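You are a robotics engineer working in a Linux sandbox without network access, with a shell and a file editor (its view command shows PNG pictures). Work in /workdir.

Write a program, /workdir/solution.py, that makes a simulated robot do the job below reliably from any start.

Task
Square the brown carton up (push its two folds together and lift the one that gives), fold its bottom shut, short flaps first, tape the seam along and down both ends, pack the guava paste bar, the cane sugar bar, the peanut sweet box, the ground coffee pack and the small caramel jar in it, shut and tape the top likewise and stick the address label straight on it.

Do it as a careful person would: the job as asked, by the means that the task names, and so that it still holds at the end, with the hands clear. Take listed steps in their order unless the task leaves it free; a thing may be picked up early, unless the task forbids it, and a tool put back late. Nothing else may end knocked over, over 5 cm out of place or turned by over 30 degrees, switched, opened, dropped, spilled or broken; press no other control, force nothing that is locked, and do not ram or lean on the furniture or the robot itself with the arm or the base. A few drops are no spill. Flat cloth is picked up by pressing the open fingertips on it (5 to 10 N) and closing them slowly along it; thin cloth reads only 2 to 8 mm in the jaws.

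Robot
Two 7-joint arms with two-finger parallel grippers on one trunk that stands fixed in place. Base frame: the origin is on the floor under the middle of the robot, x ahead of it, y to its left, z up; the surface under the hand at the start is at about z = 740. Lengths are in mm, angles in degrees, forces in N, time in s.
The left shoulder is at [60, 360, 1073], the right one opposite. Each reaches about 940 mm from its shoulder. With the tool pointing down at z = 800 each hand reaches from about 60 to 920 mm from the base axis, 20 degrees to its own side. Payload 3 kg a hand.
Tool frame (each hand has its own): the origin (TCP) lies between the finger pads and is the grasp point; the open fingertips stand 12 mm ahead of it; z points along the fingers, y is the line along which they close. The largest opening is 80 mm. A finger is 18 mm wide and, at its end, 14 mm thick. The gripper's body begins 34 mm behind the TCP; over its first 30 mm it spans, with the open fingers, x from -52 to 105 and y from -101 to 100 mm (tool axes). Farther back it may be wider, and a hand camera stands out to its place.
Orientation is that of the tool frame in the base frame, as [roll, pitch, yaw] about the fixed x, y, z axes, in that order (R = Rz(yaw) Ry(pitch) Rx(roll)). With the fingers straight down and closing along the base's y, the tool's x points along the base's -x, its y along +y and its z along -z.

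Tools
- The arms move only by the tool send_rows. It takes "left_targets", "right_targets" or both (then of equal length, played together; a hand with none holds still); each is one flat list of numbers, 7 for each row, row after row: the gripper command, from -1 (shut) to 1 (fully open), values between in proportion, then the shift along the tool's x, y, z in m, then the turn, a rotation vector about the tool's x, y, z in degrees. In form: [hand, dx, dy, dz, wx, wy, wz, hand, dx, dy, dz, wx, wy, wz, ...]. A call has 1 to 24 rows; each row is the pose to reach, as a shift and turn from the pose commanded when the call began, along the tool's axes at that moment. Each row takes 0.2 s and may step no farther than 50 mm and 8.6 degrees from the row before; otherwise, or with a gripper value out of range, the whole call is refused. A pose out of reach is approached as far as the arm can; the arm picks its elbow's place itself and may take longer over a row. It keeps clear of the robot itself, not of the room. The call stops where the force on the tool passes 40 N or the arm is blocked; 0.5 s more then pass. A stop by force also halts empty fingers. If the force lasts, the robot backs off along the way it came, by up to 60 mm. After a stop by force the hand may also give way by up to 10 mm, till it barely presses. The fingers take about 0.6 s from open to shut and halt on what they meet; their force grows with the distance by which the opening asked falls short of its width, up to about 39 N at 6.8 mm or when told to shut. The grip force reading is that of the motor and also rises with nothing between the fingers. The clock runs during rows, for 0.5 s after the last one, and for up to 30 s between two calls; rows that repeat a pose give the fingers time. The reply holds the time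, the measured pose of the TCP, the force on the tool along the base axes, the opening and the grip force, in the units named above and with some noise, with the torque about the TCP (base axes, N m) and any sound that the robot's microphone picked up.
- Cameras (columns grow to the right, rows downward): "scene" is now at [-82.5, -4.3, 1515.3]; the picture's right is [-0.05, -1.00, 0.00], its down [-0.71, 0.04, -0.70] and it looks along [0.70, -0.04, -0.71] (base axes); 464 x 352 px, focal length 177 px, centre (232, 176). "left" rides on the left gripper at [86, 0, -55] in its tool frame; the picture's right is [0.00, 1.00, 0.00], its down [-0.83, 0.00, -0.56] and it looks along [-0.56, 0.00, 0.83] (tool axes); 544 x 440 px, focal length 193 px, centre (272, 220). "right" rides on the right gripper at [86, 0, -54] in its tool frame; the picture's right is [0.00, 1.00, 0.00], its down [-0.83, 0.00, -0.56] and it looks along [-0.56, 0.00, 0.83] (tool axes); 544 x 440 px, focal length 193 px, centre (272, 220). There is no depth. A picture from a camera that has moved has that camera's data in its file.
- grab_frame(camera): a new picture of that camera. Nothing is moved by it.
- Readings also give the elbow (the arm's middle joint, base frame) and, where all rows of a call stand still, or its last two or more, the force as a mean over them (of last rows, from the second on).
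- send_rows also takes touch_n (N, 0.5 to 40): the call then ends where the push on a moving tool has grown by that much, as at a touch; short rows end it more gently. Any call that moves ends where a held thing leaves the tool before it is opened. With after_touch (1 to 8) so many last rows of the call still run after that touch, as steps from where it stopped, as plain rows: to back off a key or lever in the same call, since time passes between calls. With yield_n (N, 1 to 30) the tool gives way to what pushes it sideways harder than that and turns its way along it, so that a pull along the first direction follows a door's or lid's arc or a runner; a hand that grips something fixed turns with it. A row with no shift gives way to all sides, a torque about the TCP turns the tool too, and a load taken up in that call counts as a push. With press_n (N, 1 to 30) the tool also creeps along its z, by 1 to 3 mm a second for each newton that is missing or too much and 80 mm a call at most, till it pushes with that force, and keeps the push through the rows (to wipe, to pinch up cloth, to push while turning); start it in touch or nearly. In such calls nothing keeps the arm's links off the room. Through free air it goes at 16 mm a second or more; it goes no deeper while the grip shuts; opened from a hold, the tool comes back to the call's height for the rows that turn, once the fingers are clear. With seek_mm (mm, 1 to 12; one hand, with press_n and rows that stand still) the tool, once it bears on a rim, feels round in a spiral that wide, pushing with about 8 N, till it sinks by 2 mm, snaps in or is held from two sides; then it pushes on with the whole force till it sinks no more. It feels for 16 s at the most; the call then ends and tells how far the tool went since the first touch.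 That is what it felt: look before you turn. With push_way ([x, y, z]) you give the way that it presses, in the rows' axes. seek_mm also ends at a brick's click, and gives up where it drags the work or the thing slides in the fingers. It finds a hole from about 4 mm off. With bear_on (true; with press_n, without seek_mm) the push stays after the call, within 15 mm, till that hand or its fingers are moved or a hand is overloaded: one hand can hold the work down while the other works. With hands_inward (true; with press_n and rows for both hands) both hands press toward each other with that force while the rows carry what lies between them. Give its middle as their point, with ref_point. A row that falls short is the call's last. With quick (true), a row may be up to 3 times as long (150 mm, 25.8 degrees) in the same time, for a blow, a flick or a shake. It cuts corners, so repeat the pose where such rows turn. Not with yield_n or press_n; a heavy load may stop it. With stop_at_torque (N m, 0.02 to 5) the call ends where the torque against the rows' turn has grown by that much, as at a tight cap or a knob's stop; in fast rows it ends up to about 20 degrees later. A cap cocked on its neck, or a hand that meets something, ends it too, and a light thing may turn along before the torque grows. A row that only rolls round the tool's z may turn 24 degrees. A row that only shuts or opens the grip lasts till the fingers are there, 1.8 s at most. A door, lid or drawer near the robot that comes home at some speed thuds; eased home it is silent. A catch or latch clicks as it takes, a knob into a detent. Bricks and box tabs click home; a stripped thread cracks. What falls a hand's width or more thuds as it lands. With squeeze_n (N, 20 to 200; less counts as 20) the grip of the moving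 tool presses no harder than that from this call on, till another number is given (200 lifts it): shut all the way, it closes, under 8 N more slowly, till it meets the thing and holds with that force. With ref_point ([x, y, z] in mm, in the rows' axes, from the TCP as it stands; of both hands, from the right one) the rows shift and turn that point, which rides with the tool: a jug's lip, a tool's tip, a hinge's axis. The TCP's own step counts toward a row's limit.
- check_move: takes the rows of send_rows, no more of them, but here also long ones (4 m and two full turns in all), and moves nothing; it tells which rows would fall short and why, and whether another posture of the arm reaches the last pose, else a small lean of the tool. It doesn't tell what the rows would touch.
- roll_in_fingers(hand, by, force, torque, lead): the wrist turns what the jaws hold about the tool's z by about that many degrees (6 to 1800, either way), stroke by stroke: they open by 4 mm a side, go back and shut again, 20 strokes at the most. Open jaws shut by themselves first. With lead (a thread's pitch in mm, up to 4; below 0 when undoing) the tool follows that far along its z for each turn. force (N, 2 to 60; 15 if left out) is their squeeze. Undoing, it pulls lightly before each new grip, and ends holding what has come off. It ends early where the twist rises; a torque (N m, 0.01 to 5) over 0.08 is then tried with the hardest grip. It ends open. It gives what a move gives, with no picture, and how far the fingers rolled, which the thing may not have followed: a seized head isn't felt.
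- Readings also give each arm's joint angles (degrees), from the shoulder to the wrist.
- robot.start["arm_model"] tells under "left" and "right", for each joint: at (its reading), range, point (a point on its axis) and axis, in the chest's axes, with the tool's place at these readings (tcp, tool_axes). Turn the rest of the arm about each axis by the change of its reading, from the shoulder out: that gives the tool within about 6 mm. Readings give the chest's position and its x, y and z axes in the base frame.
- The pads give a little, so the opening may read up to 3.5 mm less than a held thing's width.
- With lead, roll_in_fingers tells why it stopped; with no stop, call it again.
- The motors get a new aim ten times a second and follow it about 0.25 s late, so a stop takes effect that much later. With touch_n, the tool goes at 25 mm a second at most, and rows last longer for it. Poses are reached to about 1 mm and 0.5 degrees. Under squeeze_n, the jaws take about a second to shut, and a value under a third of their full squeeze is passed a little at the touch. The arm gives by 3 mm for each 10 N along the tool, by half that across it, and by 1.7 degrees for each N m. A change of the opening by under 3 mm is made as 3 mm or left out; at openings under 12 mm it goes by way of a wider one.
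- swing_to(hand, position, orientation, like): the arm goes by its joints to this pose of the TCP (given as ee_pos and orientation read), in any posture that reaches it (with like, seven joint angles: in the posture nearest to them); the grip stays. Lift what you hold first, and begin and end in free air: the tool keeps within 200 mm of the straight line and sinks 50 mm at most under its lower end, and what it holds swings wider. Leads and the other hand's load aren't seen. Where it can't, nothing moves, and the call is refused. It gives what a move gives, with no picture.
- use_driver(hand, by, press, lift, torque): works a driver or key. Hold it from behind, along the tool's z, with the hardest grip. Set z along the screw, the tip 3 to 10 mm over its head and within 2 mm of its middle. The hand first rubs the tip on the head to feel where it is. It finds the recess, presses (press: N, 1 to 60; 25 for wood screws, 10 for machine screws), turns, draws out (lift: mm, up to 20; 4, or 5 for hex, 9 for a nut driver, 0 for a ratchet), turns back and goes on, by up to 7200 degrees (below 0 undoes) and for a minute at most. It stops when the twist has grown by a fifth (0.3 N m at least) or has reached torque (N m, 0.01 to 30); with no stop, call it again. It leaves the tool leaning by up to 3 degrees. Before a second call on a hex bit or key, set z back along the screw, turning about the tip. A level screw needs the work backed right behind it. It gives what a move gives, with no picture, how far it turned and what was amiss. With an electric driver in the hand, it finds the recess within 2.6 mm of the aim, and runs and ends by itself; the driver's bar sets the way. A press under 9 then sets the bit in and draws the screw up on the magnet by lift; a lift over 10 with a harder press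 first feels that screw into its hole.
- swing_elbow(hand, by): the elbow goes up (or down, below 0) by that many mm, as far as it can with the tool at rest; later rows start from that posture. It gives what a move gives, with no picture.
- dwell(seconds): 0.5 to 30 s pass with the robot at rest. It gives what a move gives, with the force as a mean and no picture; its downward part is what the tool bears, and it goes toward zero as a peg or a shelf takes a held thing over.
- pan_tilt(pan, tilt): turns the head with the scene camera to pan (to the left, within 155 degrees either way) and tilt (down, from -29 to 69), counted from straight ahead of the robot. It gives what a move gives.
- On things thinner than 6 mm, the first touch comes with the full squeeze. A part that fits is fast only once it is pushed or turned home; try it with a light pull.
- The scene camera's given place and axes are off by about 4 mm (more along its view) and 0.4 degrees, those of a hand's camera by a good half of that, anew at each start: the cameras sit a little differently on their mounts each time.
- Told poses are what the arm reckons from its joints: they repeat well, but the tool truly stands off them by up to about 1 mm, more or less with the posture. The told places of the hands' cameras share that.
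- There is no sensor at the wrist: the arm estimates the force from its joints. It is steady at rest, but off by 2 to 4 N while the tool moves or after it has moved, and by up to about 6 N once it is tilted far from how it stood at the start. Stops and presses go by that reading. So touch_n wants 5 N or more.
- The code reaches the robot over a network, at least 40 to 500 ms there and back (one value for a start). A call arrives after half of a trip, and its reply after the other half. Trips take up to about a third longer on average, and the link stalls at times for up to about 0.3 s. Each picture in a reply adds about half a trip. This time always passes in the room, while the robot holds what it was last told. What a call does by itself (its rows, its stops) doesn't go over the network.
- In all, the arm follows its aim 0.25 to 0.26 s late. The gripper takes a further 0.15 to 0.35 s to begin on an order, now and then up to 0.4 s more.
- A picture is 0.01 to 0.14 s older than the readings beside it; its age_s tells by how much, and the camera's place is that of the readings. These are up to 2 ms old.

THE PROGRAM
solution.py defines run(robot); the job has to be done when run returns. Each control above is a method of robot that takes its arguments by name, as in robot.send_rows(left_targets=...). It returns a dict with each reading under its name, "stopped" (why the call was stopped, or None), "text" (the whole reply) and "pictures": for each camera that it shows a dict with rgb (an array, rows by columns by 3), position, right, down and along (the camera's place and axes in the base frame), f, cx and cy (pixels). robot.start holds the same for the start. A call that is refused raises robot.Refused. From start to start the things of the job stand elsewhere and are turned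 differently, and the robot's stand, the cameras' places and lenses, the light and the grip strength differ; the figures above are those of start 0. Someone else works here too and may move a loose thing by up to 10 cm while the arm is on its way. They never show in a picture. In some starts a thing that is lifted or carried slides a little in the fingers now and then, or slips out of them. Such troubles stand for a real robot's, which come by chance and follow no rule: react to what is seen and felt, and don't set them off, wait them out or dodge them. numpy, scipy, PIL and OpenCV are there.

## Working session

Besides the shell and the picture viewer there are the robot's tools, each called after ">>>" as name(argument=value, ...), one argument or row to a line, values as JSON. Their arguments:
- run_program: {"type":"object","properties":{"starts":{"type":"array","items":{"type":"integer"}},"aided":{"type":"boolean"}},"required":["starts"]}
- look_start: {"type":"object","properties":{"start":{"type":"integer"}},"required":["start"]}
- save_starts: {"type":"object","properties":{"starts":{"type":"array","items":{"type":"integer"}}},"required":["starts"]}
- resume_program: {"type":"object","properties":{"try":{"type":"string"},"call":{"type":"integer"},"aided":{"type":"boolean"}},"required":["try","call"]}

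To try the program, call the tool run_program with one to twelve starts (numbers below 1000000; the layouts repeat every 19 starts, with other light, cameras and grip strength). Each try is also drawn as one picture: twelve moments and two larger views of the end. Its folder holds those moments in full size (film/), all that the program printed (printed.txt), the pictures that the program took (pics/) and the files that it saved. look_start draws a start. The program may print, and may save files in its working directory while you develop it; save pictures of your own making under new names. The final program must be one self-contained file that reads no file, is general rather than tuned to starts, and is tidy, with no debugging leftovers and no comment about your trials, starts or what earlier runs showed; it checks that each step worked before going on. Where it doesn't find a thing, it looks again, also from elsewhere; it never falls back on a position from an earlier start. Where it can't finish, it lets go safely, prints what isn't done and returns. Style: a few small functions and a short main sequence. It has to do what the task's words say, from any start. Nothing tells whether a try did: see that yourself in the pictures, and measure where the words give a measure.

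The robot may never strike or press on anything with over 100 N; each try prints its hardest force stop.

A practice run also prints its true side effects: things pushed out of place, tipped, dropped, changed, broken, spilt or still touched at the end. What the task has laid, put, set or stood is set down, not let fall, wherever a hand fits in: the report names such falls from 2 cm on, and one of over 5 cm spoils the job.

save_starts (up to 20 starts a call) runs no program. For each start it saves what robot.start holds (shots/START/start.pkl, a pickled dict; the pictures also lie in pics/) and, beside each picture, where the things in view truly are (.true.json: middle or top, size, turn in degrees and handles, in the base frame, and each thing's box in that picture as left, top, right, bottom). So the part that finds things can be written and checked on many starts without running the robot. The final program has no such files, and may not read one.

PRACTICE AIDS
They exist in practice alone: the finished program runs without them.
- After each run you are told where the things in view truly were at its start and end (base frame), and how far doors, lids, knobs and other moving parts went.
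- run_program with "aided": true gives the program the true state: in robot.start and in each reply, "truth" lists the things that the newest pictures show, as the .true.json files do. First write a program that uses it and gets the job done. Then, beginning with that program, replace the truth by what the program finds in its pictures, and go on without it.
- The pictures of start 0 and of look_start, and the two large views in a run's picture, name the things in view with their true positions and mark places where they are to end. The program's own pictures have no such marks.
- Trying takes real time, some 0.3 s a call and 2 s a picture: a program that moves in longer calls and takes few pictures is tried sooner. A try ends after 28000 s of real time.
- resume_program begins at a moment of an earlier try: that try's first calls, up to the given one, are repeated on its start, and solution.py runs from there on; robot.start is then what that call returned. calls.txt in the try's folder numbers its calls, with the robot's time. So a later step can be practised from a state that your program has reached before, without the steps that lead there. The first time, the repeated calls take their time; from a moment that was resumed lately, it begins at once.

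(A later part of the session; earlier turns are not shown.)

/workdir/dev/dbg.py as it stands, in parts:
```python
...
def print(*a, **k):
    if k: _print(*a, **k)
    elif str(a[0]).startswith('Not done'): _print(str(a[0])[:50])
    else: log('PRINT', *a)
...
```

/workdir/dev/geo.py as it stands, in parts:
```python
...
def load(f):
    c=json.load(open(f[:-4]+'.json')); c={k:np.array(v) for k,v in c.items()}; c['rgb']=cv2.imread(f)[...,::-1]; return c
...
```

```bash
cd /workdir/dev; cat p/h_*.py p/i_*.py p/j_*.py p/k_*.py; cat sm.sh; cat gp.py
```

```text
# ---------------------------------------------------------------- turning the carton over

def round_corners(x, y, z, yaw, apart):
    """Both hands' open fingers round two opposite upright edges of the carton."""
    def way(side):
        out = -side * heading(yaw - 45)
        return vec(x, y, z) + side * turn(Z, yaw) @ vec(-120, 88.5, 0) + (apart - 16) * out, down(out), 50 + 12 * (apart > 10)
    return {hand: way(side) for hand, side in SIDES.items()}


def on_end_walls(x, y, z, roll_, apart):
    """Both hands' fingertips on the end walls of the carton, which lies along y and is rolled about it."""
    c, s = cs(np.interp(roll_, (0, 180), (8, -8)))

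    def way(out):
        R = turn(Y, roll_) @ frame(-c * out - s * Z, s * out - c * Z)
        return vec(x, y, z) + (123.6 + 9 * abs(s) + apart) * out - 12 * R[:, 2], R, 80
    return {hand: way(side * Y) for hand, side in SIDES.items()}


def carry_between(bench, hold, places, squeeze):
    """Close in on the carton with both hands, take it through the places and let go."""
    bench.move(**hold(*places[0], 18))
    bench.move(**hold(*places[0], 5), step=8)
    bench.move(**hold(*places[0], -squeeze), step=2.5)
    for start, end in zip(places, places[1:]):
        bench.move(**in_turn(*(hold(*place, -squeeze) for place in np.linspace(start, end, 7)[1:])), step=20, swivel=6)
    bench.move(**hold(*places[-1], 18), step=6)
    bench.move(**hold(*places[-1][:2], 1030, places[-1][3], 18))


def shift_carton(bench, x, y, yaw):
    """Slide the carton, its upper flaps folded in, along the table."""
    carton, z = bench.carton, RIMS[bench.carton.stance] - 10
    for hand, (p, R, _) in round_corners(carton.x, carton.y, 1030, carton.yaw, 18).items():
        bench.swing(hand, p, R)
    bench.move(**round_corners(carton.x, carton.y, z + 73, carton.yaw, 18))
    carry_between(bench, round_corners, [(carton.x, carton.y, z, carton.yaw), (x, y, z, yaw)], 1)
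    bench.carton = replace(carton, x=x, y=y, yaw=yaw)


def turn_over(bench):
    carton = bench.carton

    def clearance(spot):
        hands = [*on_end_walls(*spot, 848, 0, 25).values(), *on_end_walls(*spot, 821, 180, 18).values()]
        footprint = block((*spot, TABLE + 10), (2 * SIDE, 2 * END + 30, 20))
        return min(room(hands, bench.obstacles()), gap(skin(footprint), bench.obstacles()))

    x, y = roomiest([(x, y) for y in nearest_first(carton.y, -130, 130, 10) for x in (630, 612)], clearance, 5)
    shift_carton(bench, x, y, -90)
    bench.move(**on_end_walls(x, y, 1020, 0, 25))
    carry_between(bench, on_end_walls, [(x, y, z, roll_) for z, roll_ in (
        (848, 0), (950, 0), (950, 90), (950, 180), (840, 180), (821, 180))], 6)
    bench.carton = Carton(x, y, -90, "upright")
    bench.measure_carton()


def move_to_work_spot(bench):
    """Lead the open carton by its right long flap."""
    carton, goal = bench.carton, replace(bench.carton, **work_spot(bench))

    def pinch(share, height):
        there = replace(carton, **{name: np.interp(share, (0, 1), (getattr(carton, name), getattr(goal, name)))
                                   for name in ("x", "y", "yaw")})
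        return there.at(0, -SIDE, height), down(there.u)

    bench.park("left")
    bench.swing("right", *pinch(0, 190))
    bench.move(right=[(*pinch(0, 135), 40), pinch(0, 65)])
    bench.grip("right", 0)
    bench.move(right=[pinch(share, 67) for share in np.linspace(0, 1, 9)], step=12)
    bench.grip("right", 40)
    bench.move(right=pinch(1, 190))
    bench.carton = goal
    carton = bench.measure_carton()
    require(np.hypot(carton.x - goal.x, carton.y - goal.y) < 15, "the carton has not come along")


# ---------------------------------------------------------------- packing

# The flattest bars lie at the ends, where the short flaps dip in as they are folded.
Slot = namedtuple("Slot", "u w z pitches roll facing")
SLOTS = {GUAVA: Slot(64, -14, -52, (10,), -28, 1), CANE: Slot(-64, -14, -54, (10,), 28, 1),
         PEANUT: Slot(0, 27, -66, (31,), 0, 1), COFFEE: Slot(0, 27, -28, (26, 18, 38), 0, 1),
         JAR: Slot(0, -51, -41, (31,), 0, -1)}
Style = namedtuple("Style", "twist pitch roll by_its_end", defaults=(0, False))
ANY_STYLE = [Style(twist + half, pitch, roll, by_its_end)
             for roll, by_its_end in ((0, False), (0, True), (10, False), (-10, False), (20, False), (-20, False))
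             for twist in (0, 15, -15, 30, -30) for pitch in (26, 10, 38) for half in (0, 180)]


def goods_grasp(name, thing, style):
    (length, width, height), (twist, pitch, roll, by_its_end) = GOODS[name], style
    along = by_its_end * np.sign(cs(twist)[0]) * (18 - length / 2)
    opening = min(80, width + (28 if twist % 180 and name != JAR else 20))
    return thing.at(along, 0, height - (pitch > 12) * 4), down(heading(thing.yaw + twist), pitch, roll), opening


def best_grasp(bench, name, thing, styles):
    """The style in which to take a thing, and the room that this leaves."""
    def clearance(style):
        return bench.grasp_room("left", goods_grasp(name, thing, style), bench.around(name), ease=0.3)

    style = roomiest(styles, clearance, 4)
    return style, clearance(style)


def packing_styles(name):
    return [Style(twist, pitch) for pitch in SLOTS[name].pitches
            for twist in range(0, 360, 20 if name == JAR else 180)]


def lift_goods(bench, name, style):
    way = bench.approach("left", name, lambda thing: goods_grasp(name, thing, style))
    bench.take("left", way, GOODS[name][1], 4 + abs(style.roll) / 2)
    bench.shift("left", 40 * Z, step=12)


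def set_down(bench, name, p):
    bench.move(left=(p + 60 * Z,))
    bench.lower("left", p)
    require(bench.pose("left")[0][2] < p[2] + 10, "something is under it")
    bench.grip("left", GOODS[name][1] + 10)
    bench.shift("left", 200 * Z)


def work_clearance(bench):
    """A function that tells how far blocks keep from where the carton is going to be worked on."""
    area = skin(block((610, work_spot(bench)["y"] + 140, TABLE), (280, 200, 10)), 20)
    if bench.carton.stance != "lying":
        return partial(gap, area)
    flat = flat_spot(bench.obstacles(*GOODS))
    return lambda blocks: min(gap(area, blocks), flat_clearance(flat, blocks) - 9)


def bring_into_the_open(bench, name, neighbours_too=True):
    """Take a thing in whatever way it can be taken, and put it where the hand has room."""
    thing, from_work = bench.things[name], work_clearance(bench)
    style, _ = best_grasp(bench, name, thing, ANY_STYLE)
    others = [other for other in GOODS if other != name and other in bench.things]
    if others and neighbours_too and room([goods_grasp(name, thing, style)], bench.obstacles(name)) < 0:
        bring_into_the_open(bench, min(others, key=lambda other: thing.distance(bench.things[other])), False)
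        style, _ = best_grasp(bench, name, thing, ANY_STYLE)
    level = style._replace(twist=0, roll=0)

    def clearance(spot):
        body, = replace(spot, form=Form(bar(*GOODS[name]))).blocks()
        free = min(gap(skin(body), bench.obstacles(name)) - 15, from_work([body]) - 10)
        if free < 0:
            return free - 50
        return min(free, *(bench.grasp_room("left", goods_grasp(name, spot, way), bench.around(name), ease=1)
                           for way in (level, packing_styles(name)[0])))

    edge = left_edge(*next(bench.lookouts("left")))
    spots = [replace(thing, x=x, y=y, yaw=yaw)
             for x, y, yaw in product(range(600, 790, 30), np.arange(250, edge - 85, 30), (0, 90))]
    spot = roomiest(sorted(spots, key=thing.distance), clearance, 12)
    lift_goods(bench, name, style)
    p, R, _ = goods_grasp(name, spot, level)
    bench.shift("left", 50 * Z)
    bench.carry("left", p + 90 * Z, R)
    set_down(bench, name, p)
    bench.find(name)


def make_room(bench):
    from_work = work_clearance(bench)
    for name in sorted(GOODS, key=lambda name: -bench.things[name].y):
        if from_work(bench.things[name].body()) < 0:
            bring_into_the_open(bench, name)


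def pack(bench, name):
    carton, slot = bench.measure_carton(), SLOTS[name]
    bench.find(name)
    if best_grasp(bench, name, bench.things[name], packing_styles(name))[1] < 1:
        bring_into_the_open(bench, name)
    style, _ = best_grasp(bench, name, bench.things[name], packing_styles(name))
    lift_goods(bench, name, style)
    p, R = carton.at(slot.u, slot.w, slot.z), down(slot.facing * carton.w, style.pitch, slot.facing * slot.roll)
    bench.move(left=lifted(bench.aim["left"]))
    bench.swing("left", vec(640, carton.y + 280, 1000), down(Y, style.pitch))
    bench.move(left=(vec(*p[:2], 990), R))
    set_down(bench, name, p)
    del bench.things[name]
# ---------------------------------------------------------------- the label

BESIDE_SEAM = -42.0


def along_label(way, slope, aside):
    """Pointing along a level direction and down by slope, one finger above the other, the wrist swung aside."""
    c, s = cs(slope)
    return frame(c * way - s * Z, np.cross(Z, way)) @ turn(Y, aside)


def take_label(bench):
    """Pinch the end that overhangs the feeder and peel the label off. Gives how far the wrist is aside."""
    bench.park("left")
    bench.find(LABEL)
    label = bench.things[LABEL]
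    aside = np.interp(label.yaw - bearing(label.at(0, 0, 0) - SHOULDERS["right"]), (-10, 46), (48, 16))
    p, R, opening = bench.approach("right", LABEL, lambda label: (
        label.at(-49, 0, 86), along_label(heading(label.yaw), 40, aside), 30), [-25, 20, 0, 115, 80, 55, -14])
    back = -37 * heading(bench.things[LABEL].yaw)
    bench.move(right=[(p + back + 60 * Z, R), (p + back,)])
    bench.move(right=(p,), step=8)
    bench.grip("right", 0)
    bench.shift("right", 27 * Z, step=6)
    bench.move(right=[(p + 0.2 * back + 77 * Z,), (p + back + 140 * Z,)], step=9)
    bench.shift("right", 100 * Z)
    return aside


def lay_label(bench, aside):
    """Touch down the label's free end, lay it about that end and draw the fingers out."""
    carton = bench.carton
    R = along_label(carton.u, 55, aside)

    def held(u, z):
        return carton.at(u, BESIDE_SEAM, z), R

    bench.swing("right", vec(640, -300, 1080), down(-Y))
    bench.swing("right", *held(4, 200), [-5, 17, 38, 120, -100, 22, -120])
    bench.move(right=held(4, 109), step=10)
    bench.move(right=[held(7, 99), held(-21, 79), held(-36, 55), held(-41, 40)], step=5)
    bench.move(right=held(-41, 26), step=2, touch_n=6)
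    bench.grip("right", 16)
    bench.move(right=[held(-63, 28), held(-93, 40)], step=3)
    bench.move(right=held(-123, 148), step=10)


def label_on_top(bench):
    """The label as the right hand sees it lying on the carton, or None."""
    x, y, z = bench.carton.at(0, BESIDE_SEAM, 2)
    guess = Thing(x, y, bench.carton.yaw, Form([PAPER._replace(middle=(z - TABLE) * Z)]))
    label, share = fit_thing(bench.view("right"), LABEL, guess)
    return label if share > 0.85 else None


def place_label(bench):
    aside = take_label(bench)
    for _ in range(3):
        lay_label(bench, aside)
        if label_on_top(bench):
            return
        bench.grip("right", 0)  # its glue keeps it on the lower finger
    raise Failed("the label is not on the carton")


def press_label_on(bench):
    """Dab it all over, since rubbing would drag the carton along."""
    carton = bench.carton
    R = down(-carton.u)
    bench.swing("right", carton.at(48, BESIDE_SEAM, 140), R)
    for opening, first in ((10, 47), (44, -47)):
        for u in np.linspace(first, -first, 6):
            bench.move(right=[(carton.at(u, BESIDE_SEAM, 24), R, opening)] * 2)
            bench.press("right", 8, -Z, rows=7)
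            bench.shift("right", 12 * Z)
    bench.shift("right", 120 * Z)
    label = label_on_top(bench)
    require(label and abs(label.yaw - carton.yaw) < 6, "the label does not lie straight on the carton")


# ---------------------------------------------------------------- the job

def survey(bench):
    bench.park()
    bench.find_flat_carton()
    bench.find(GUN, LABEL)
    bench.find(*GOODS)


def let_go(bench):
    """Put what a hand still holds back where it was taken, and bring both hands up and away."""
    for hand in ("right", "left"):
        p, R = bench.pose(hand)
        bench.aim[hand] = (p, R, bench.aim[hand][2])
        holds = bench.aim[hand][2] == 0 and bench.width(hand) > 15
        if not holds:
            bench.grip(hand, max(bench.aim[hand][2], 30))
        bench.withdraw(hand)
        if holds:
            p, R, opening = bench.taken
            bench.carry(hand, vec(*p[:2], 1080), R)
            bench.move(**{hand: (p + 30 * Z,)})
            bench.lower(hand, p)
            bench.grip(hand, opening)
            bench.shift(hand, 230 * Z)
        bench.park(hand)


def attempt(bench, title, step):
    """Do a step, and after trouble look at the carton afresh and do it again. True once it is done."""
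    for tries in range(8):
        try:
            if tries:
                let_go(bench)
                if bench.carton and bench.carton.stance != "lying":
                    bench.measure_carton(turns=(-25, 25, -50, 50))
            step(bench)
            return True
        except (Failed, bench.robot.Refused) as trouble:
            print(f"Trouble at '{title}': {trouble}")
    return False


STEPS = [("find the things", survey), ("make room", make_room),
         ("square the carton up", square_up), ("stand it bottom up", stand_up),
         ("spread the long bottom flaps", spread_long_flaps), ("fold the short bottom flaps", shut_short_flaps),
         ("fold the long bottom flaps", shut_long_flaps), ("tape the bottom", tape_shut),
         ("turn the carton over", turn_over), ("set it straight", move_to_work_spot),
         ("spread the long top flaps", spread_long_flaps), ("spread the short top flaps", spread_short_flaps),
         *((f"pack the {name}", partial(pack, name=name)) for name in SLOTS),
         ("fold the short top flaps", shut_short_flaps), ("fold the long top flaps", shut_long_flaps),
         ("tape the top", tape_shut), ("lay the label on it", place_label), ("press the label on", press_label_on),
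         ("put the gun back", return_gun), ("clear the hands", Bench.park)]


def run(robot):
    bench = Bench(robot)
    for number, (title, step) in enumerate(STEPS):
        if not attempt(bench, title, step):
            print("Not done: " + "; ".join(title for title, _ in STEPS[number:-1]))
            attempt(bench, "let go", let_go)
            return


#!/bin/bash
# sm.sh RUN : failure summary of a sweep
for d in /workdir/runs/$1_start*; do echo "== $(basename $d) last: $(grep '^STEP' $d/log.txt | tail -1) | $(head -c 200 $d/printed.txt | tr '\n' ' ')"; grep "^FAIL" $d/log.txt | sed -E 's/\(the readings[^@]*//; s/>move>.*//; s/>go>.*//; s/Failed //; s/stopped in row//; s/the force on the tool passed its limit at//' | cut -c1-170 | uniq -c; done
#!/usr/bin/env python3
"gp.py NNN_start:call ... -> /tmp/a.png montage of the pictures taken at these call numbers"
import sys,glob,cv2,numpy as np
def find(a):
    r,n=a.split(':'); r=r.replace('_','_start'); calls=[l.split() for l in open(f'/workdir/runs/{r}/calls.txt') if l[0].isdigit()]
    k=[int(c[0]) for c in calls if c[-1]=='grab_frame']; fs=sorted(glob.glob(f'/workdir/runs/{r}/pics/*.png'),key=lambda f:int(f.split('/')[-1].split('_')[0]))
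    fs=fs[len(fs)-len(k):] if len(fs)>=len(k) else [None]*(len(k)-len(fs))+fs
    return fs[k.index(int(n))]
if __name__=='__main__':
    ims=[cv2.resize(cv2.imread(find(a)),(544,440))[:340] for a in sys.argv[1:]]
    while len(ims)%3 and len(ims)>3: ims.append(ims[0]*0)
    cv2.imwrite('/tmp/a.png',np.vstack([np.hstack(ims[i:i+3]) for i in range(0,len(ims),3)]))
```

```bash
cd /workdir/dev; ./sm.sh 134; cat dbg.py | head -120
```

```text
== 134_start132 last: STEP 23 clear the hands n=560 t=1061 | 
      1 FAIL 12 pack the guava paste bar something is in the way of the fingers @ pack>lift_goods>take>require
      1 FAIL 14 pack the peanut sweet box it slipped out of the fingers @ pack
== 134_start133 last: STEP 23 clear the hands n=490 t=953 | 
== 134_start134 last: STEP 23 clear the hands n=478 t=1047 | 
      1 FAIL 8 turn the carton over it slipped out of the fingers @ turn_over>shift_carton>carry_between
== 134_start135 last: STEP 23 clear the hands n=505 t=1020 | 
== 134_start136 last: STEP 23 clear the hands n=535 t=1045 | 
      1 FAIL 13 pack the cane sugar bar it slipped out of the fingers @ pack>bring_into_the_open>carry
== 134_start137 last: STEP 7 tape the bottom n=369 t=723 | Not done: tape the bottom; turn the carton over; s 
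      1 FAIL 7 tape the bottom the tape has not taken hold @ tape_shut>tape_far_end>require
      6 FAIL 7 tape the bottom Refused it found no way there; nothing moved @ tape_shut>tape_far_end>swing
      1 FAIL 7 tape the bottom it slipped out of the fingers @ tape_shut>tape_far_end
== 134_start138 last: STEP 21 press the label on n=952 t=1682 | Not done: press the label on; put the gun back 
      2 FAIL 14 pack the peanut sweet box something is in the way of the fingers @ pack>bring_into_the_open>lift_goods>take>require
      1 FAIL 14 pack the peanut sweet box it slipped out of the fingers @ pack>bring_into_the_open>shift
      8 FAIL 21 press the label on the label does not lie straight on the carton @ press_label_on>require
== 134_start139 last: STEP 23 clear the hands n=484 t=1143 | 
== 134_start140 last: STEP 23 clear the hands n=587 t=1190 | 
      1 FAIL 7 tape the bottom Refused it found no way there; nothing moved @ tape_shut>tape_far_end>swing
== 134_start141 last: STEP 23 clear the hands n=689 t=1364 | 
      1 FAIL 2 square the carton up  7 (right hand):  40 N @ square_up>open_out
      4 FAIL 14 pack the peanut sweet box a pose was out of reach @ pack>bring_into_the_open>lift_goods>take
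      1 FAIL 15 pack the ground coffee pack it slipped out of the fingers @ pack>bring_into_the_open>lift_goods>shift
      1 FAIL 20 lay the label on it  1 (right hand):  40 N @ place_label>take_label>grip
== 134_start142 last: STEP 23 clear the hands n=509 t=1026 | 
== 134_start143 last: STEP 7 tape the bottom n=305 t=640 | Not done: tape the bottom; turn the carton over; s 
      1 FAIL 2 square the carton up  5 (right hand):  40 N @ square_up>open_out
      1 FAIL 7 tape the bottom it slipped out of the fingers @ tape_shut>tape_far_end
      2 FAIL 7 tape the bottom Refused it found no way there; nothing moved @ tape_shut>lay_out_for_taping>find_gun>turn_gun_over>shift_gun>hold_gun>approach>approach>swing
      1 FAIL 7 tape the bottom the fingers have missed @ tape_shut>lay_out_for_taping>find_gun>turn_gun_over>shift_gun>hold_gun>take
      4 FAIL 7 tape the bottom Refused it found no way there; nothing moved @ tape_shut>lay_out_for_taping>find_gun>turn_gun_over>shift_gun>hold_gun>approach>approach>swing


# ================================================================ dev only
import time, traceback, pickle, json
np.set_printoptions(precision=0, suppress=True, linewidth=200)
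_log = open('log.txt', 'w'); _truth = {}; _n = [0]
def log(*a): print(*a, file=_log, flush=True)
def _i(v): return '[' + ' '.join('%d' % round(x) for x in v) + ']'
def _note(r):
    for t in r.get('truth', []): _truth[t['name']] = t
def _angles():
    o = []
    for n, t in sorted(_truth.items()):
        if 'now' in t and 'back wall' not in n and 'right wall' not in n and abs(t['now']) > .6: o.append(''.join(w[0] for w in n.split()[2:]) + '=%d' % round(t['now']))
    return ' '.join(o)
_call = Arms.call
def call(self, tool, hands, **a):
    who = [f.name for f in traceback.extract_stack()[:-1] if f.name not in ('go','_run_code','_run_module_as_main','run_path','_run_module_code','call','play','move','shift','<genexpr>','run','<module>','wrapped','attempt')][-2:]
    try: return _call(self, tool, hands, **a)
    finally:
        l = self.last; _note(l)
        extra = [x[:170] for x in l['text'].split('\n') if any(w in x for w in ('stopped in', 'out of reach', 'leant', 'heard'))]
        log(f"  {_n[0]} t{l['t']:.0f} {'>'.join(who)}", *[f"{h[0]}{_i(l[h+'_ee_pos'])} F{_i(l[h+'_force'])} w{l[h+'_width']:.1f}" + (f" q{_i(l[h+'_joint angles'])}" if tool != 'send_rows' else '') for h in hands or ['right']], *extra)
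        if TRACE and any(w in TRACE for w in who):
            _note(self.robot.grab_frame(camera='scene')); t=_truth.get('brown carton inside'); w=_truth.get('brown carton back wall'); c=self.carton; loc=lambda p: _i(turn(Z,-c.yaw)@(vec(*p)-c.at(0,0,0))); log('      TR', loc(t['top']), loc(w['centre']), t['yaw'], 'tilt', t.get('tilt'), _angles())
Arms.call = call
_views = []
def view(self, hand):
    r = self.robot.grab_frame(camera=hand); _note(r); v = View(r['pictures'][hand]); v.n = _n[0]; v.hand = hand; return v
Bench.view = view
_fit = fit
def fit(views, colour, thing, *more, **strides):
    t0 = time.time(); out, share = _fit(views, colour, thing, *more, **strides); ims = []
    for v in views:
        im = np.ascontiguousarray(v.picture['rgb'][..., ::-1]).copy()
        m = outline(im.shape[:2], [v.project(corners(b)) for b in out.blocks()])
        cv2.drawContours(im, cv2.findContours(m, cv2.RETR_LIST, cv2.CHAIN_APPROX_NONE)[0], -1, (0, 255, 0), 1); ims.append(im[:330])
    if colour == 'card': pickle.dump(([{k: x for k, x in v.picture.items()} for v in views], thing.__dict__, out.__dict__, {k: t for k, t in _truth.items() if 'carton' in k}), open(f'fit{views[0].n:03d}.pkl', 'wb'))
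    if colour == "card": cv2.imwrite(f'fit{views[0].n:03d}_{colour[:5]}.jpg', np.hstack(ims))
    if colour == "card" and "near" not in strides and out.stance != "lying": return out, share
    if colour == 'card':
        msg = f"{out.stance} {out.x:.0f} {out.y:.0f} {out.yaw:.1f} c{out.corner:.0f} flaps {_i((out.near, out.far, out.left, out.right))}"
        t = _truth.get('brown carton inside'); w = _truth.get('brown carton back wall')
        if t: msg += f" | true in {_i(t['top'])} yaw {t['yaw']} bw {_i(w['centre']) if w else ''} {_angles()}"
    else:
        msg = f"{out.x:.0f} {out.y:.0f} {out.yaw:.0f}"
        t = next((t for n, t in _truth.items() if colour in n and 'goal' not in n), None)
        if t:
            c = t['handles'][0] if colour == GUN else t['centre']; per = 360 if colour == GUN else 180
            dy = (out.yaw - t['yaw'] - 90 * (colour == LABEL) + per / 2) % per - per / 2
            msg += f" | err {out.x - c[0]:.1f} {out.y - c[1]:.1f} {dy * (colour != JAR):.1f} tilt {t['tilt']}"
    log(f"FIT {views[0].n} {colour[:8]} {share:.2f} {msg}")
    return out, share
Bench.fit = None
_begun = set()
_plain = [(t, s) for t, s in STEPS]
def _wrap(i, title, step):
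    def wrapped(bench):
        log(f"STEP {i} {title} n={_n[0]} t={bench.last['t']:.0f}")
        pickle.dump((_n[0], {k: (t.x, t.y, t.yaw) for k, t in bench.things.items()}, bench.carton and bench.carton.__dict__, bench.gun_place and (bench.gun_place.x, bench.gun_place.y, bench.gun_place.yaw)), open(f'state{i}.pkl' if i not in _begun else f'state{i}_{_n[0]}.pkl', 'wb')); _begun.add(i)
        try: return step(bench)
        except Exception as e:
            log('FAIL', i, title, type(e).__name__, str(e)[:200], '@', '>'.join(f.name for f in traceback.extract_tb(e.__traceback__)[1:]))
            for c in ('scene', 'left', 'right'): _note(bench.robot.grab_frame(camera=c))
            log('   ', _angles()); raise
    return wrapped
STEPS = [(t, _wrap(i, t, s)) for i, (t, s) in enumerate(_plain)][FIRST:LAST]
_init = Bench.__init__
def init(self, robot):
    class Counted:
        start, Refused = {**MODEL, **robot.start}, robot.Refused
        def __getattr__(_, name):
            def f(**a):
                _n[0] += 1; return getattr(robot, name)(**a)
            return f
    _init(self, Counted())
    if STATE:
        _n[0], things, carton, gun = STATE
        self.things = {k: Thing(*v, FORMS[k][0]) for k, v in things.items()}
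        self.carton = carton and Carton(**carton); self.gun_place = gun and Thing(*gun, FORMS[GUN][0])
Bench.__init__ = init
_run = run
def run(robot):
    try: _run(robot)
    except (Failed, robot.Refused) as e: print('ended:', str(e)[:100])
def _tell(cls, name):
    f = getattr(cls, name)
    def g(self, *a):
        v = f(self, *a); log(f'FELT {name} {v:.1f}'); return v
    setattr(cls, name, g)
_tell(Roller, 'feel_wall'); _tell(Roller, 'feel_top')
_taped = taped
def taped(*a):
    v = _taped(*a); log(f'FELT taped {v:.2f}'); return v
_print = print
def print(*a, **k):
    if k: _print(*a, **k)
    elif str(a[0]).startswith('Not done'): _print(str(a[0])[:50])
    else: log('PRINT', *a)
_approach = Bench.approach
def approach(self, hand, name, grasp, like=None):
    way = _approach(self, hand, name, grasp, like); log(f'FELT room {name[:6]} {room([way], self.around(name)):.0f}'); return way
Bench.approach = approach
```

```bash
cd /workdir/dev; grep -n "STEP 20" -A60 ../runs/134_start138/log.txt | cut -c1-220 | head -90
```

```text
553:STEP 20 lay the label on it n=543 t=1085
554-  544 t1087 park>swing l[619 330 1101] F[0 1 -1] w80.1 q[17 1 -14 113 0 66 3]
555-  545 t1091 lookouts>swing r[620 -330 1100] F[1 2 0] w40.0 q[6 1 -3 113 0 66 3]
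556-FIT 546 address  0.99 669 -553 -28 | err 3.8 0.0 -0.8 tilt 0
557-  547 t1094 approach>swing r[521 -585 972] F[0 3 0] w40.0 q[-39 2 -1 142 92 56 -18]
558-  548 t1095 approach>approach r[522 -584 882] F[0 3 -1] w29.9
559-FIT 549 address  1.00 664 -554 -27 | err -1.2 -0.5 -0.4 tilt 0
560-FELT room addres 156
561-  550 t1097 place_label>take_label r[587 -513 826] F[1 3 0] w29.9
562-  551 t1098 place_label>take_label r[620 -531 825] F[0 3 0] w29.9
563-  552 t1100 take_label>grip r[619 -531 834] F[-11 8 20] w2.7
564-  553 t1102 place_label>take_label r[621 -532 852] F[1 3 0] w0.3
565-  554 t1106 place_label>take_label r[588 -515 966] F[0 2 0] w0.3
566-  555 t1107 place_label>take_label r[588 -515 1066] F[1 4 -1] w0.3
567-  556 t1111 lay_label>swing r[641 -300 1080] F[1 2 -1] w0.3 q[-13 6 19 110 -2 64 -82]
568-  557 t1115 lay_label>swing r[601 -61 1042] F[2 3 0] w0.3 q[-29 10 55 124 -126 12 -100]
569-  558 t1117 place_label>lay_label r[601 -60 952] F[0 4 1] w0.3
570-  559 t1122 place_label>lay_label r[568 -31 883] F[2 1 0] w0.3
571-  560 t1123 place_label>lay_label r[568 -31 882] F[0 2 0] w0.3 stopped in row 3 (right hand): the force on the tool changed by as much as was asked; the commanded pose now lies on the row's line, as far along as the 
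572-  561 t1125 lay_label>grip r[568 -30 882] F[0 3 -1] w16.3
573-  562 t1129 place_label>lay_label r[530 6 884] F[0 4 0] w16.3
574-  563 t1132 place_label>lay_label r[508 27 991] F[0 4 -1] w16.3
575-FIT 564 address  0.71 582 -75 -47 | err 48.8 -96.9 -12.3 tilt 64
576-  565 t1134 place_label>grip r[508 27 991] F[0 4 -1] w0.2
577-  566 t1138 lay_label>swing r[641 -300 1080] F[0 2 -1] w0.2 q[-12 6 18 110 -2 64 -83]
578-  567 t1142 lay_label>swing r[601 -62 1043] F[1 3 0] w0.2 q[-29 10 54 124 -126 12 -101]
579-  568 t1144 place_label>lay_label r[600 -60 952] F[1 3 0] w0.2
580-  569 t1149 place_label>lay_label r[569 -31 883] F[0 4 0] w0.2
581-  570 t1150 place_label>lay_label r[569 -30 882] F[0 3 0] w0.2 stopped in row 3 (right hand): the force on the tool changed by as much as was asked; the commanded pose now lies on the row's line, as far along as the 
582-  571 t1152 lay_label>grip r[569 -30 882] F[0 3 0] w16.2
583-  572 t1157 place_label>lay_label r[531 5 883] F[1 2 0] w16.2
584-  573 t1160 place_label>lay_label r[509 25 991] F[1 2 0] w16.2
585-FIT 574 address  0.99 600 -40 -32 | err 0.0 -0.7 0.0 tilt 0
586-STEP 21 press the label on n=574 t=1160
587-  575 t1164 press_label_on>swing r[633 -92 983] F[-1 3 0] w16.2 q[29 19 -4 106 2 55 67]
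588-  576 t1166 press_label_on r[631 -91 867] F[1 1 0] w10.2
589-  577 t1168 press_label_on>press r[632 -91 857] F[-3 -1 9] w10.4
590-  578 t1169 press_label_on r[631 -91 865] F[1 2 1] w10.2
591-  579 t1170 press_label_on r[618 -79 866] F[0 2 0] w10.2
592-  580 t1172 press_label_on>press r[618 -78 857] F[-1 0 7] w10.5
593-  581 t1172 press_label_on r[618 -79 865] F[0 2 0] w10.2
594-  582 t1174 press_label_on r[604 -66 866] F[0 1 0] w10.2
595-  583 t1175 press_label_on>press r[604 -65 857] F[0 -1 7] w10.4
596-  584 t1176 press_label_on r[604 -66 866] F[1 1 0] w10.2
597-  585 t1177 press_label_on r[591 -51 866] F[0 1 0] w10.2
598-  586 t1179 press_label_on>press r[591 -52 857] F[-2 2 8] w10.5
599-  587 t1180 press_label_on r[591 -52 865] F[1 1 0] w10.2
600-  588 t1181 press_label_on r[577 -40 866] F[1 2 -1] w10.2
601-  589 t1183 press_label_on>press r[577 -39 857] F[-2 0 8] w10.9
602-  590 t1184 press_label_on r[577 -40 865] F[2 2 -1] w10.2
603-  591 t1184 press_label_on r[563 -27 866] F[0 1 -1] w10.2
604-  592 t1186 press_label_on>press r[564 -26 857] F[-4 0 8] w10.9
605-  593 t1187 press_label_on r[564 -26 865] F[0 2 -2] w10.2
606-  594 t1189 press_label_on r[564 -26 866] F[0 2 -2] w44.2
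607-  595 t1191 press_label_on>press r[564 -25 857] F[-2 3 7] w44.5
608-  596 t1191 press_label_on r[564 -26 865] F[0 2 0] w44.2
609-  597 t1192 press_label_on r[577 -39 866] F[1 3 1] w44.2
610-  598 t1194 press_label_on>press r[577 -39 857] F[-1 0 7] w44.5
611-  599 t1195 press_label_on r[577 -40 866] F[0 2 0] w44.2
612-  600 t1196 press_label_on r[591 -52 866] F[0 1 0] w44.2
613-  601 t1198 press_label_on>press r[591 -52 857] F[-3 0 7] w44.5
```

```bash
cd /workdir/dev; for d in ../runs/131_start* ../runs/134_start*; do echo "== $(basename $d) $(grep 'FIT.* card' $d/log.txt | tail -1 | cut -c1-50)"; awk '/^STEP 20/{f=1} /^STEP 22/{f=0} f' $d/log.txt | grep -E "FIT.*address|take_label>grip|lay_label>grip" | tail -n +3 | head -6| cut -c1-100; done 2>/dev/null | grep -v "^$" | head -130
```

```text
== 131_start120 FIT 450 card 0.99 upright 643 -33 -43.2 c92 flaps 
  466 t991 take_label>grip r[624 -594 837] F[-11 3 21] w1.7
  475 t1015 lay_label>grip r[584 -36 879] F[1 -2 0] w16.2
FIT 478 address  1.00 613 -64 -43 | err -1.1 2.1 -0.2 tilt 0
FIT 517 address  0.99 611 -65 -43 | err -2.6 0.6 -0.2 tilt 0
== 131_start121 FIT 481 card 0.99 upright 622 70 -39.2 c93 flaps [
  497 t989 take_label>grip r[663 -351 835] F[-11 -2 25] w1.5
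  506 t1015 lay_label>grip r[564 62 881] F[-2 -2 4] w16.5
FIT 509 address  0.99 599 38 -39 | err 2.7 -1.1 0.1 tilt 1
FIT 548 address  0.99 598 40 -39 | err 1.9 0.7 0.1 tilt 0
== 131_start122 FIT 454 card 0.98 upright 631 -22 -40.4 c91 flaps 
  470 t936 take_label>grip r[845 -556 837] F[-9 0 18] w0.4
  479 t960 lay_label>grip r[572 -28 875] F[-1 2 2] w16.3
FIT 482 address  0.14 593 -80 -43 | err 66.2 -92.6 -3.6 tilt 63
  489 t986 lay_label>grip r[572 -27 876] F[0 2 4] w16.3
FIT 492 address  1.00 606 -54 -40 | err 1.2 -1.6 0.2 tilt 0
FIT 531 address  1.00 606 -50 -40 | err 1.2 2.4 -0.4 tilt 0
== 131_start123 FIT 551 card 0.99 upright 632 -5 -43.6 c93 flaps [
  567 t1098 take_label>grip r[642 -433 836] F[-12 2 25] w2.0
  576 t1122 lay_label>grip r[574 -7 879] F[1 1 2] w16.2
FIT 579 address  0.99 604 -36 -44 | err 1.7 1.1 0.1 tilt 0
FIT 618 address  1.00 600 -36 -44 | err -1.8 0.9 0.1 tilt 0
== 131_start124 FIT 449 card 0.99 upright 626 -28 -44.0 c94 flaps 
  465 t956 take_label>grip r[644 -537 833] F[-10 5 18] w3.6
  474 t981 lay_label>grip r[568 -29 877] F[0 2 2] w16.4
FIT 477 address  0.99 597 -59 -44 | err -1.0 -1.6 -0.1 tilt 0
FIT 516 address  1.00 597 -56 -44 | err -1.3 1.1 -0.1 tilt 0
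== 131_start125 FIT 446 card 0.98 upright 624 -23 -44.0 c93 flaps 
  462 t919 take_label>grip r[690 -480 836] F[-6 1 19] w1.7
  471 t943 lay_label>grip r[566 -25 882] F[0 0 1] w16.3
FIT 474 address  0.99 600 -51 -43 | err -1.0 -2.5 -0.0 tilt 0
FIT 513 address  1.00 601 -49 -43 | err 0.5 -0.5 0.2 tilt 0
== 131_start126 FIT 415 card 0.99 upright 628 -30 -40.2 c90 flaps 
  431 t927 take_label>grip r[686 -540 832] F[-10 0 10] w2.6
  440 t951 lay_label>grip r[570 -35 880] F[0 0 0] w16.4
FIT 443 address  0.99 601 -63 -40 | err -3.2 2.4 -0.2 tilt 1
FIT 482 address  1.00 601 -67 -40 | err -3.5 -2.3 -0.2 tilt 1
== 131_start127 FIT 540 card 0.99 upright 633 4 -45.4 c93 flaps [-
== 131_start128 FIT 427 card 0.98 upright 629 -37 -46.8 c92 flaps 
  443 t922 take_label>grip r[605 -629 833] F[-10 5 16] w2.9
  452 t945 lay_label>grip r[570 -37 879] F[-1 0 1] w16.4
FIT 455 address  1.00 598 -66 -48 | err -2.2 1.9 -0.5 tilt 0
FIT 494 address  1.00 598 -68 -47 | err -2.5 -0.1 0.0 tilt 0
== 131_start129 FIT 387 card 0.98 upright 632 43 -39.5 c91 flaps [
  403 t800 take_label>grip r[723 -470 834] F[-8 -1 16] w2.1
  412 t822 lay_label>grip r[573 37 879] F[1 0 -2] w16.4
FIT 415 address  1.00 606 10 -40 | err -1.1 1.4 -0.3 tilt 0
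FIT 454 address  1.00 605 9 -40 | err -1.9 0.4 0.3 tilt 0
== 131_start130 FIT 417 card 0.99 upright 635 -29 -43.8 c90 flaps 
  433 t862 take_label>grip r[665 -523 837] F[-6 5 26] w1.1
  442 t885 lay_label>grip r[577 -30 879] F[2 1 1] w16.2
FIT 445 address  0.99 607 -57 -43 | err -1.7 1.5 -0.0 tilt 0
FIT 484 address  0.99 608 -59 -43 | err -1.2 -1.0 -0.4 tilt 0
== 131_start131 FIT 576 card 0.98 upright 626 -30 -43.4 c92 flaps 
  592 t1152 take_label>grip r[647 -489 835] F[-8 -2 20] w1.6
  601 t1177 lay_label>grip r[567 -32 876] F[2 -3 -1] w16.4
FIT 604 address  0.99 601 -59 -43 | err 0.9 -2.0 0.4 tilt 0
FIT 643 address  0.98 603 -60 -43 | err 2.6 -2.5 -0.0 tilt 0
== 134_start132 FIT 472 card 0.99 upright 629 -22 -45.8 c94 flaps 
  488 t931 take_label>grip r[650 -484 832] F[-6 -7 16] w4.2
  497 t955 lay_label>grip r[570 -22 876] F[-2 -3 2] w16.4
FIT 500 address  0.72 541 -93 -72 | err 11.4 -117.4 -29.1 tilt 63
  507 t982 lay_label>grip r[571 -22 876] F[-2 -4 2] w16.1
FIT 510 address  0.99 605 -48 -40 | err 3.9 -0.9 0.2 tilt 0
FIT 549 address  0.99 602 -44 -40 | err 1.4 3.1 -0.0 tilt 0
== 134_start133 FIT 412 card 0.99 upright 623 -19 -41.7 c92 flaps 
  428 t849 take_label>grip r[642 -486 831] F[-10 -3 10] w4.8
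  437 t873 lay_label>grip r[565 -23 879] F[2 -3 0] w16.4
FIT 440 address  0.99 596 -49 -42 | err -1.1 1.0 0.3 tilt 0
FIT 479 address  1.00 595 -49 -42 | err -1.6 1.0 0.3 tilt 0
== 134_start134 FIT 409 card 0.99 upright 639 -28 -43.6 c91 flaps 
  425 t949 take_label>grip r[675 -496 833] F[-13 2 18] w2.9
  434 t975 lay_label>grip r[581 -30 881] F[-2 0 1] w16.4
FIT 437 address  0.99 607 -54 -45 | err -0.6 2.9 0.1 tilt 2
FIT 476 address  1.00 606 -59 -45 | err -2.3 -1.6 -0.3 tilt 0
== 134_start135 FIT 427 card 0.99 upright 626 -23 -43.2 c91 flaps 
  443 t913 take_label>grip r[643 -585 834] F[-10 4 19] w2.9
  452 t937 lay_label>grip r[568 -26 877] F[1 0 2] w16.4
FIT 455 address  0.99 600 -54 -44 | err -0.1 -0.4 0.4 tilt 0
FIT 494 address  0.99 599 -54 -44 | err -0.9 0.4 0.0 tilt 0
== 134_start136 FIT 457 card 0.99 upright 631 -20 -46.0 c93 flaps 
  473 t943 take_label>grip r[652 -534 834] F[-1 4 15] w0.4
  482 t967 lay_label>grip r[573 -20 871] F[-2 1 0] w16.4
FIT 485 address  1.00 600 -48 -46 | err 2.5 -0.8 -0.6 tilt 2
FIT 524 address  1.00 597 -43 -46 | err -0.2 4.2 -0.6 tilt 2
== 134_start137 FIT 368 card 0.98 bottom up 632 74 -35.1 c90 flaps
== 134_start138 FIT 951 card 0.99 upright 628 -28 -43.0 c92 flaps 
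  552 t1100 take_label>grip r[619 -531 834] F[-11 8 20] w2.7
  561 t1125 lay_label>grip r[568 -30 882] F[0 3 -1] w16.3
FIT 564 address  0.71 582 -75 -47 | err 48.8 -96.9 -12.3 tilt 64
  571 t1152 lay_label>grip r[569 -30 882] F[0 3 0] w16.2
FIT 574 address  0.99 600 -40 -32 | err 0.0 -0.7 0.0 tilt 0
FIT 613 address  1.00 602 -40 -32 | err 1.5 -0.7 0.0 tilt 0
== 134_start139 FIT 403 card 0.98 upright 637 -24 -43.8 c92 flaps 
  419 t1010 take_label>grip r[633 -595 836] F[-4 2 21] w0.3
  428 t1037 lay_label>grip r[578 -26 872] F[-1 -1 -1] w16.3
FIT 431 address  0.99 609 -54 -44 | err 0.6 -2.8 0.2 tilt 0
FIT 470 address  0.99 611 -52 -44 | err 3.3 -0.6 0.0 tilt 0
== 134_start140 FIT 509 card 0.99 upright 632 65 -39.4 c92 flaps [
  525 t1079 take_label>grip r[659 -352 832] F[-7 0 14] w3.8
  534 t1105 lay_label>grip r[574 58 881] F[2 -1 0] w16.4
FIT 537 address  0.99 609 35 -38 | err -1.3 -2.4 0.5 tilt 1
FIT 576 address  1.00 611 36 -39 | err 1.2 -0.9 0.3 tilt 0
== 134_start141 FIT 626 card 0.98 upright 630 -26 -39.5 c92 flaps 
  612 t1231 take_label>grip r[843 -553 835] F[1 -1 4] w0.4 stopped in row 1 (right hand): the force 
FAIL 20 lay the label on it Failed stopped in row 1 (right hand): the force on the tool passed its l
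FIT 630 address  0.99 875 -530 37 | err -3.0 1.2 1.0 tilt 0
FIT 633 address  1.00 878 -529 36 | err 0.0 1.8 0.2 tilt 0
  636 t1274 take_label>grip r[838 -559 838] F[-7 1 21] w0.4
  645 t1298 lay_label>grip r[572 -33 876] F[1 -2 2] w16.2
== 134_start142 FIT 431 card 0.99 upright 631 2 -44.5 c94 flaps [8
  447 t920 take_label>grip r[643 -437 836] F[-13 1 21] w1.9
  456 t944 lay_label>grip r[572 1 878] F[-2 -1 0] w16.3
FIT 459 address  0.99 603 -26 -45 | err -1.6 0.5 -0.1 tilt 0
FIT 498 address  1.00 604 -28 -45 | err -0.8 -1.5 -0.1 tilt 0
== 134_start143 FIT 304 card 0.98 bottom up 618 -20 -46.2 c89 flap
```

```bash
cd /workdir/dev; ./gp.py 134_138:563 134_138:573 134_138:548 || ls ../runs/134_start138/pics | tail; grep -n grab ../runs/134_start138/calls.txt | sed -n '1,200p' | awk '$1>540' | head -20
```

```text
956_right.json
956_right.png
995_right.json
995_right.png
996_scene.json
996_scene.png
997_left.json
997_left.png
998_right.json
998_right.png
5:5 3.3 s grab_frame
6:6 3.8 s grab_frame
7:7 5.0 s grab_frame
55:55 91.7 s grab_frame
56:56 91.8 s grab_frame
80:80 143.0 s grab_frame
81:81 143.1 s grab_frame
94:94 179.0 s grab_frame
95:95 179.1 s grab_frame
541:541 1083.3 s grab_frame
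543:543 1085.3 s grab_frame
546:546 1090.9 s grab_frame
549:549 1095.3 s grab_frame
564:564 1132.5 s grab_frame
574:574 1159.8 s grab_frame
613:613 1211.4 s grab_frame
614:614 1211.5 s grab_frame
615:615 1211.6 s grab_frame
616:616 1211.7 s grab_frame
627:627 1231.2 s grab_frameTraceback (most recent call last):
  File "/workdir/dev/./gp.py", line 10, in <module>
    ims=[cv2.resize(cv2.imread(find(a)),(544,440))[:340] for a in sys.argv[1:]]
                               ~~~~^^^
  File "/workdir/dev/./gp.py", line 8, in find
    return fs[k.index(int(n))]
              ~~~~~~~^^^^^^^^
ValueError: 563 is not in list
```

```bash
cd /workdir/dev; ./gp.py 134_138:564 134_138:574 134_132:500 131_122:482 134_132:510 134_133:440
```

```text
Traceback (most recent call last):
  File "/workdir/dev/./gp.py", line 10, in <module>
    ims=[cv2.resize(cv2.imread(find(a)),(544,440))[:340] for a in sys.argv[1:]]
                               ~~~~^^^
  File "/workdir/dev/./gp.py", line 8, in find
    return fs[k.index(int(n))]
              ~~~~~~~^^^^^^^^
ValueError: 482 is not in list
```

View /tmp/a.png

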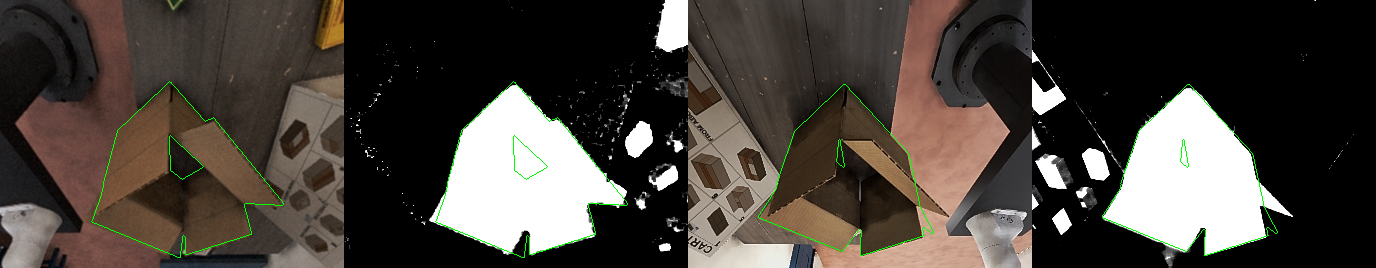

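```bash
cd /workdir/dev; sed -i 's/return fs\[k.index(int(n))\]/return fs[k.index(max(c for c in k if c<=int(n)))]/' gp.py; rm /tmp/a.png; ./gp.py 134_138:564 134_138:574 134_132:500 131_122:482 134_132:510 134_133:440
```

```text
(no output)
```

View /tmp/a.png

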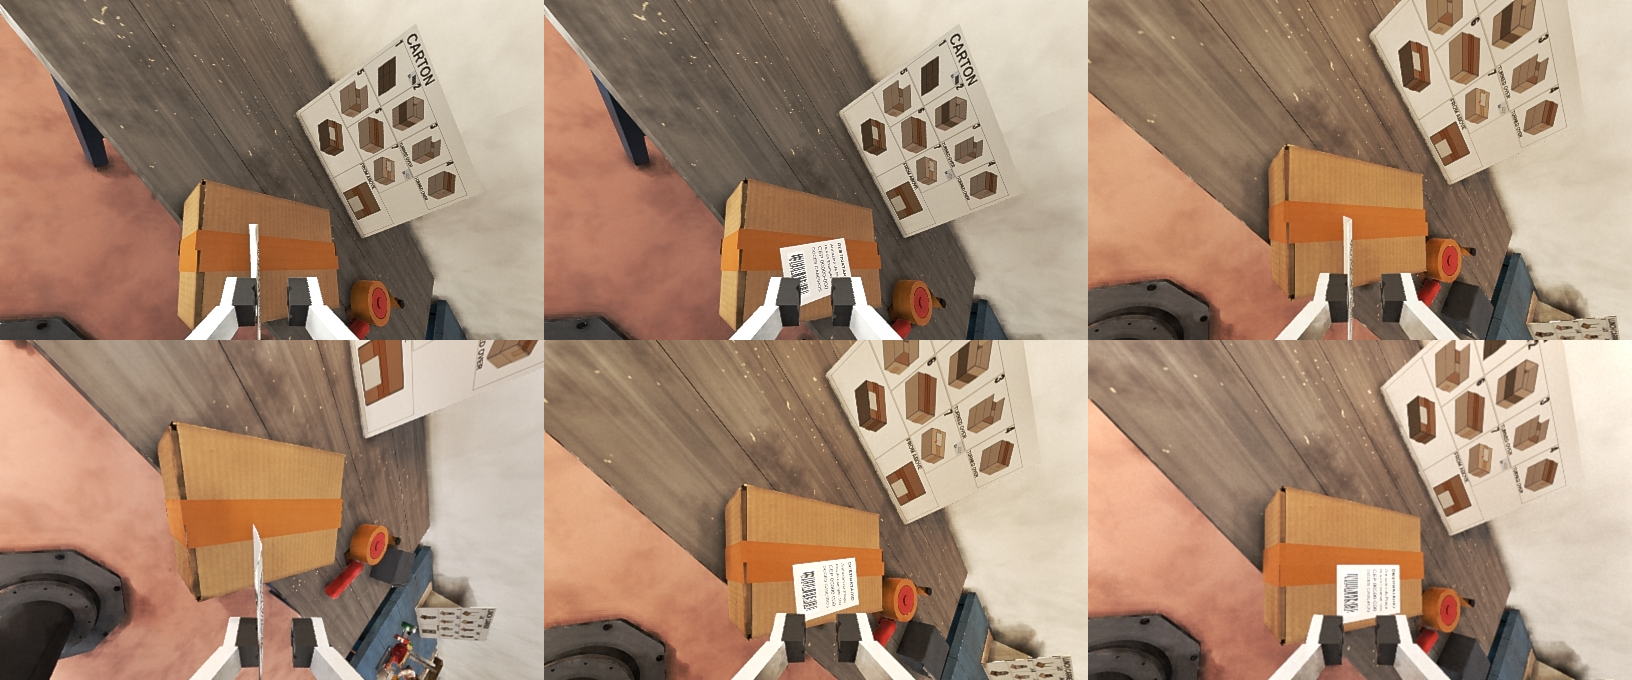

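```bash
cd /workdir/dev; cat xp.py x_lab.py; cat bld.py; python3 - <<'E'
import json,glob
f=sorted(glob.glob('/workdir/shots/0/pics/*scene.true.json'))[0]
for t in json.load(open(f)) if isinstance(json.load(open(f)),list) else json.load(open(f)).get('things',[]):
    if 'label' in t['name']: print(t)
E
```

```text
#!/usr/bin/env python3
# xp.py NNN_start step file.py : dev build whose only step is experiment(bench) from file.py, with that step's saved state
import subprocess,sys
subprocess.run(['./bld.py','dev',sys.argv[2],sys.argv[1],sys.argv[2]],check=True)
open('/workdir/solution.py','a').write('\n'+open(sys.argv[3]).read()+'\ndef run(robot):\n    experiment(Bench(robot))\n')
shots = []
def snap(bench, tag):
    _truth.pop('address label', None); r = bench.robot.grab_frame(camera='right'); _note(r)
    im = np.ascontiguousarray(r['pictures']['right']['rgb'][..., ::-1][100:340, 130:420]); cv2.putText(im, tag, (5, 20), 0, .6, (0, 255, 0), 2); shots.append(im)
    t = _truth.get('address label'); c = bench.carton; loc = lambda p: _i(turn(Z, -c.yaw) @ (vec(*p) - c.at(0, 0, 0)))
    log('LAB', tag, 'tcp', loc(bench.pose('right')[0]), t and (loc(t['centre']), t['yaw'], t['tilt']), 'd %.0f' % np.linalg.norm(vec(*t['centre']) - bench.pose('right')[0]) if t else '')
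    s = shots + [shots[0] * 0] * (-len(shots) % 5); cv2.imwrite('lab.png', np.vstack([np.hstack(s[i:i + 5]) for i in range(0, len(s), 5)]))
def deeper(by):
    ap = Bench.approach
    def f(self, hand, name, grasp, like=None):
        p, R, o = ap(self, hand, name, grasp, like); t = _truth['address label']['centre']
        return vec(t[0] - 49 + by, t[1], p[2]), R, o
    Bench.approach = f
def experiment(bench):
    deeper(-5); g = Bench.grip
    def grip(self, h, o):
        if o == 16: snap(self, 'laid')
        g(self, h, o)
        if o == 16: snap(self, 'open')
    Bench.grip = grip
    place_label(bench); snap(bench, 'end')
#!/usr/bin/env python3
# bld.py            -> final program;  bld.py dev [last] [run first]  -> with logging, steps first..last
import os,sys,glob,pickle,py_compile
src=''.join(open(f).read().rstrip('\n')+'\n\n\n' for f in sorted(glob.glob('/workdir/dev/p/*.py'))).rstrip('\n')+'\n'
a=sys.argv[1:]
if a:
    last=int(a[1]) if len(a)>1 else 99; first=0; state=None
    if len(a)>2:
        first=int(a[3].split("_")[0]); d=(glob.glob('/workdir/runs/'+a[2].replace('_start','_').replace('_','_start')) if '_' in a[2] else glob.glob(f'/workdir/runs/{a[2]}_*'))[0]; state=pickle.load(open(f"{d}/state{a[3]}.pkl","rb")); print('resume',d.split('/')[-1],'call',state[0])
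    S=pickle.load(open('/workdir/shots/0/start.pkl','rb')); M={k:S[k] for k in ('arm_model','chest position')}
    src+=f'\nTRACE={os.environ.get("TRACE","").split()!r}\nMODEL={M!r}\nFIRST,LAST,STATE={first},{last+1},{state!r}\n'+open('/workdir/dev/dbg.py').read()
open('/workdir/solution.py','w').write(src); py_compile.compile('/workdir/solution.py',doraise=True); print('built',src.count('\n'),'lines')
{'name': 'address label', 'centre': [695.0, -485.0, 815.0], 'size': [76.0, 114.0, 0.0], 'yaw': -90.0, 'tilt': 0, 'foot_top_z': [814.0, 816.0], 'box': [296, 156, 314, 169]}
```

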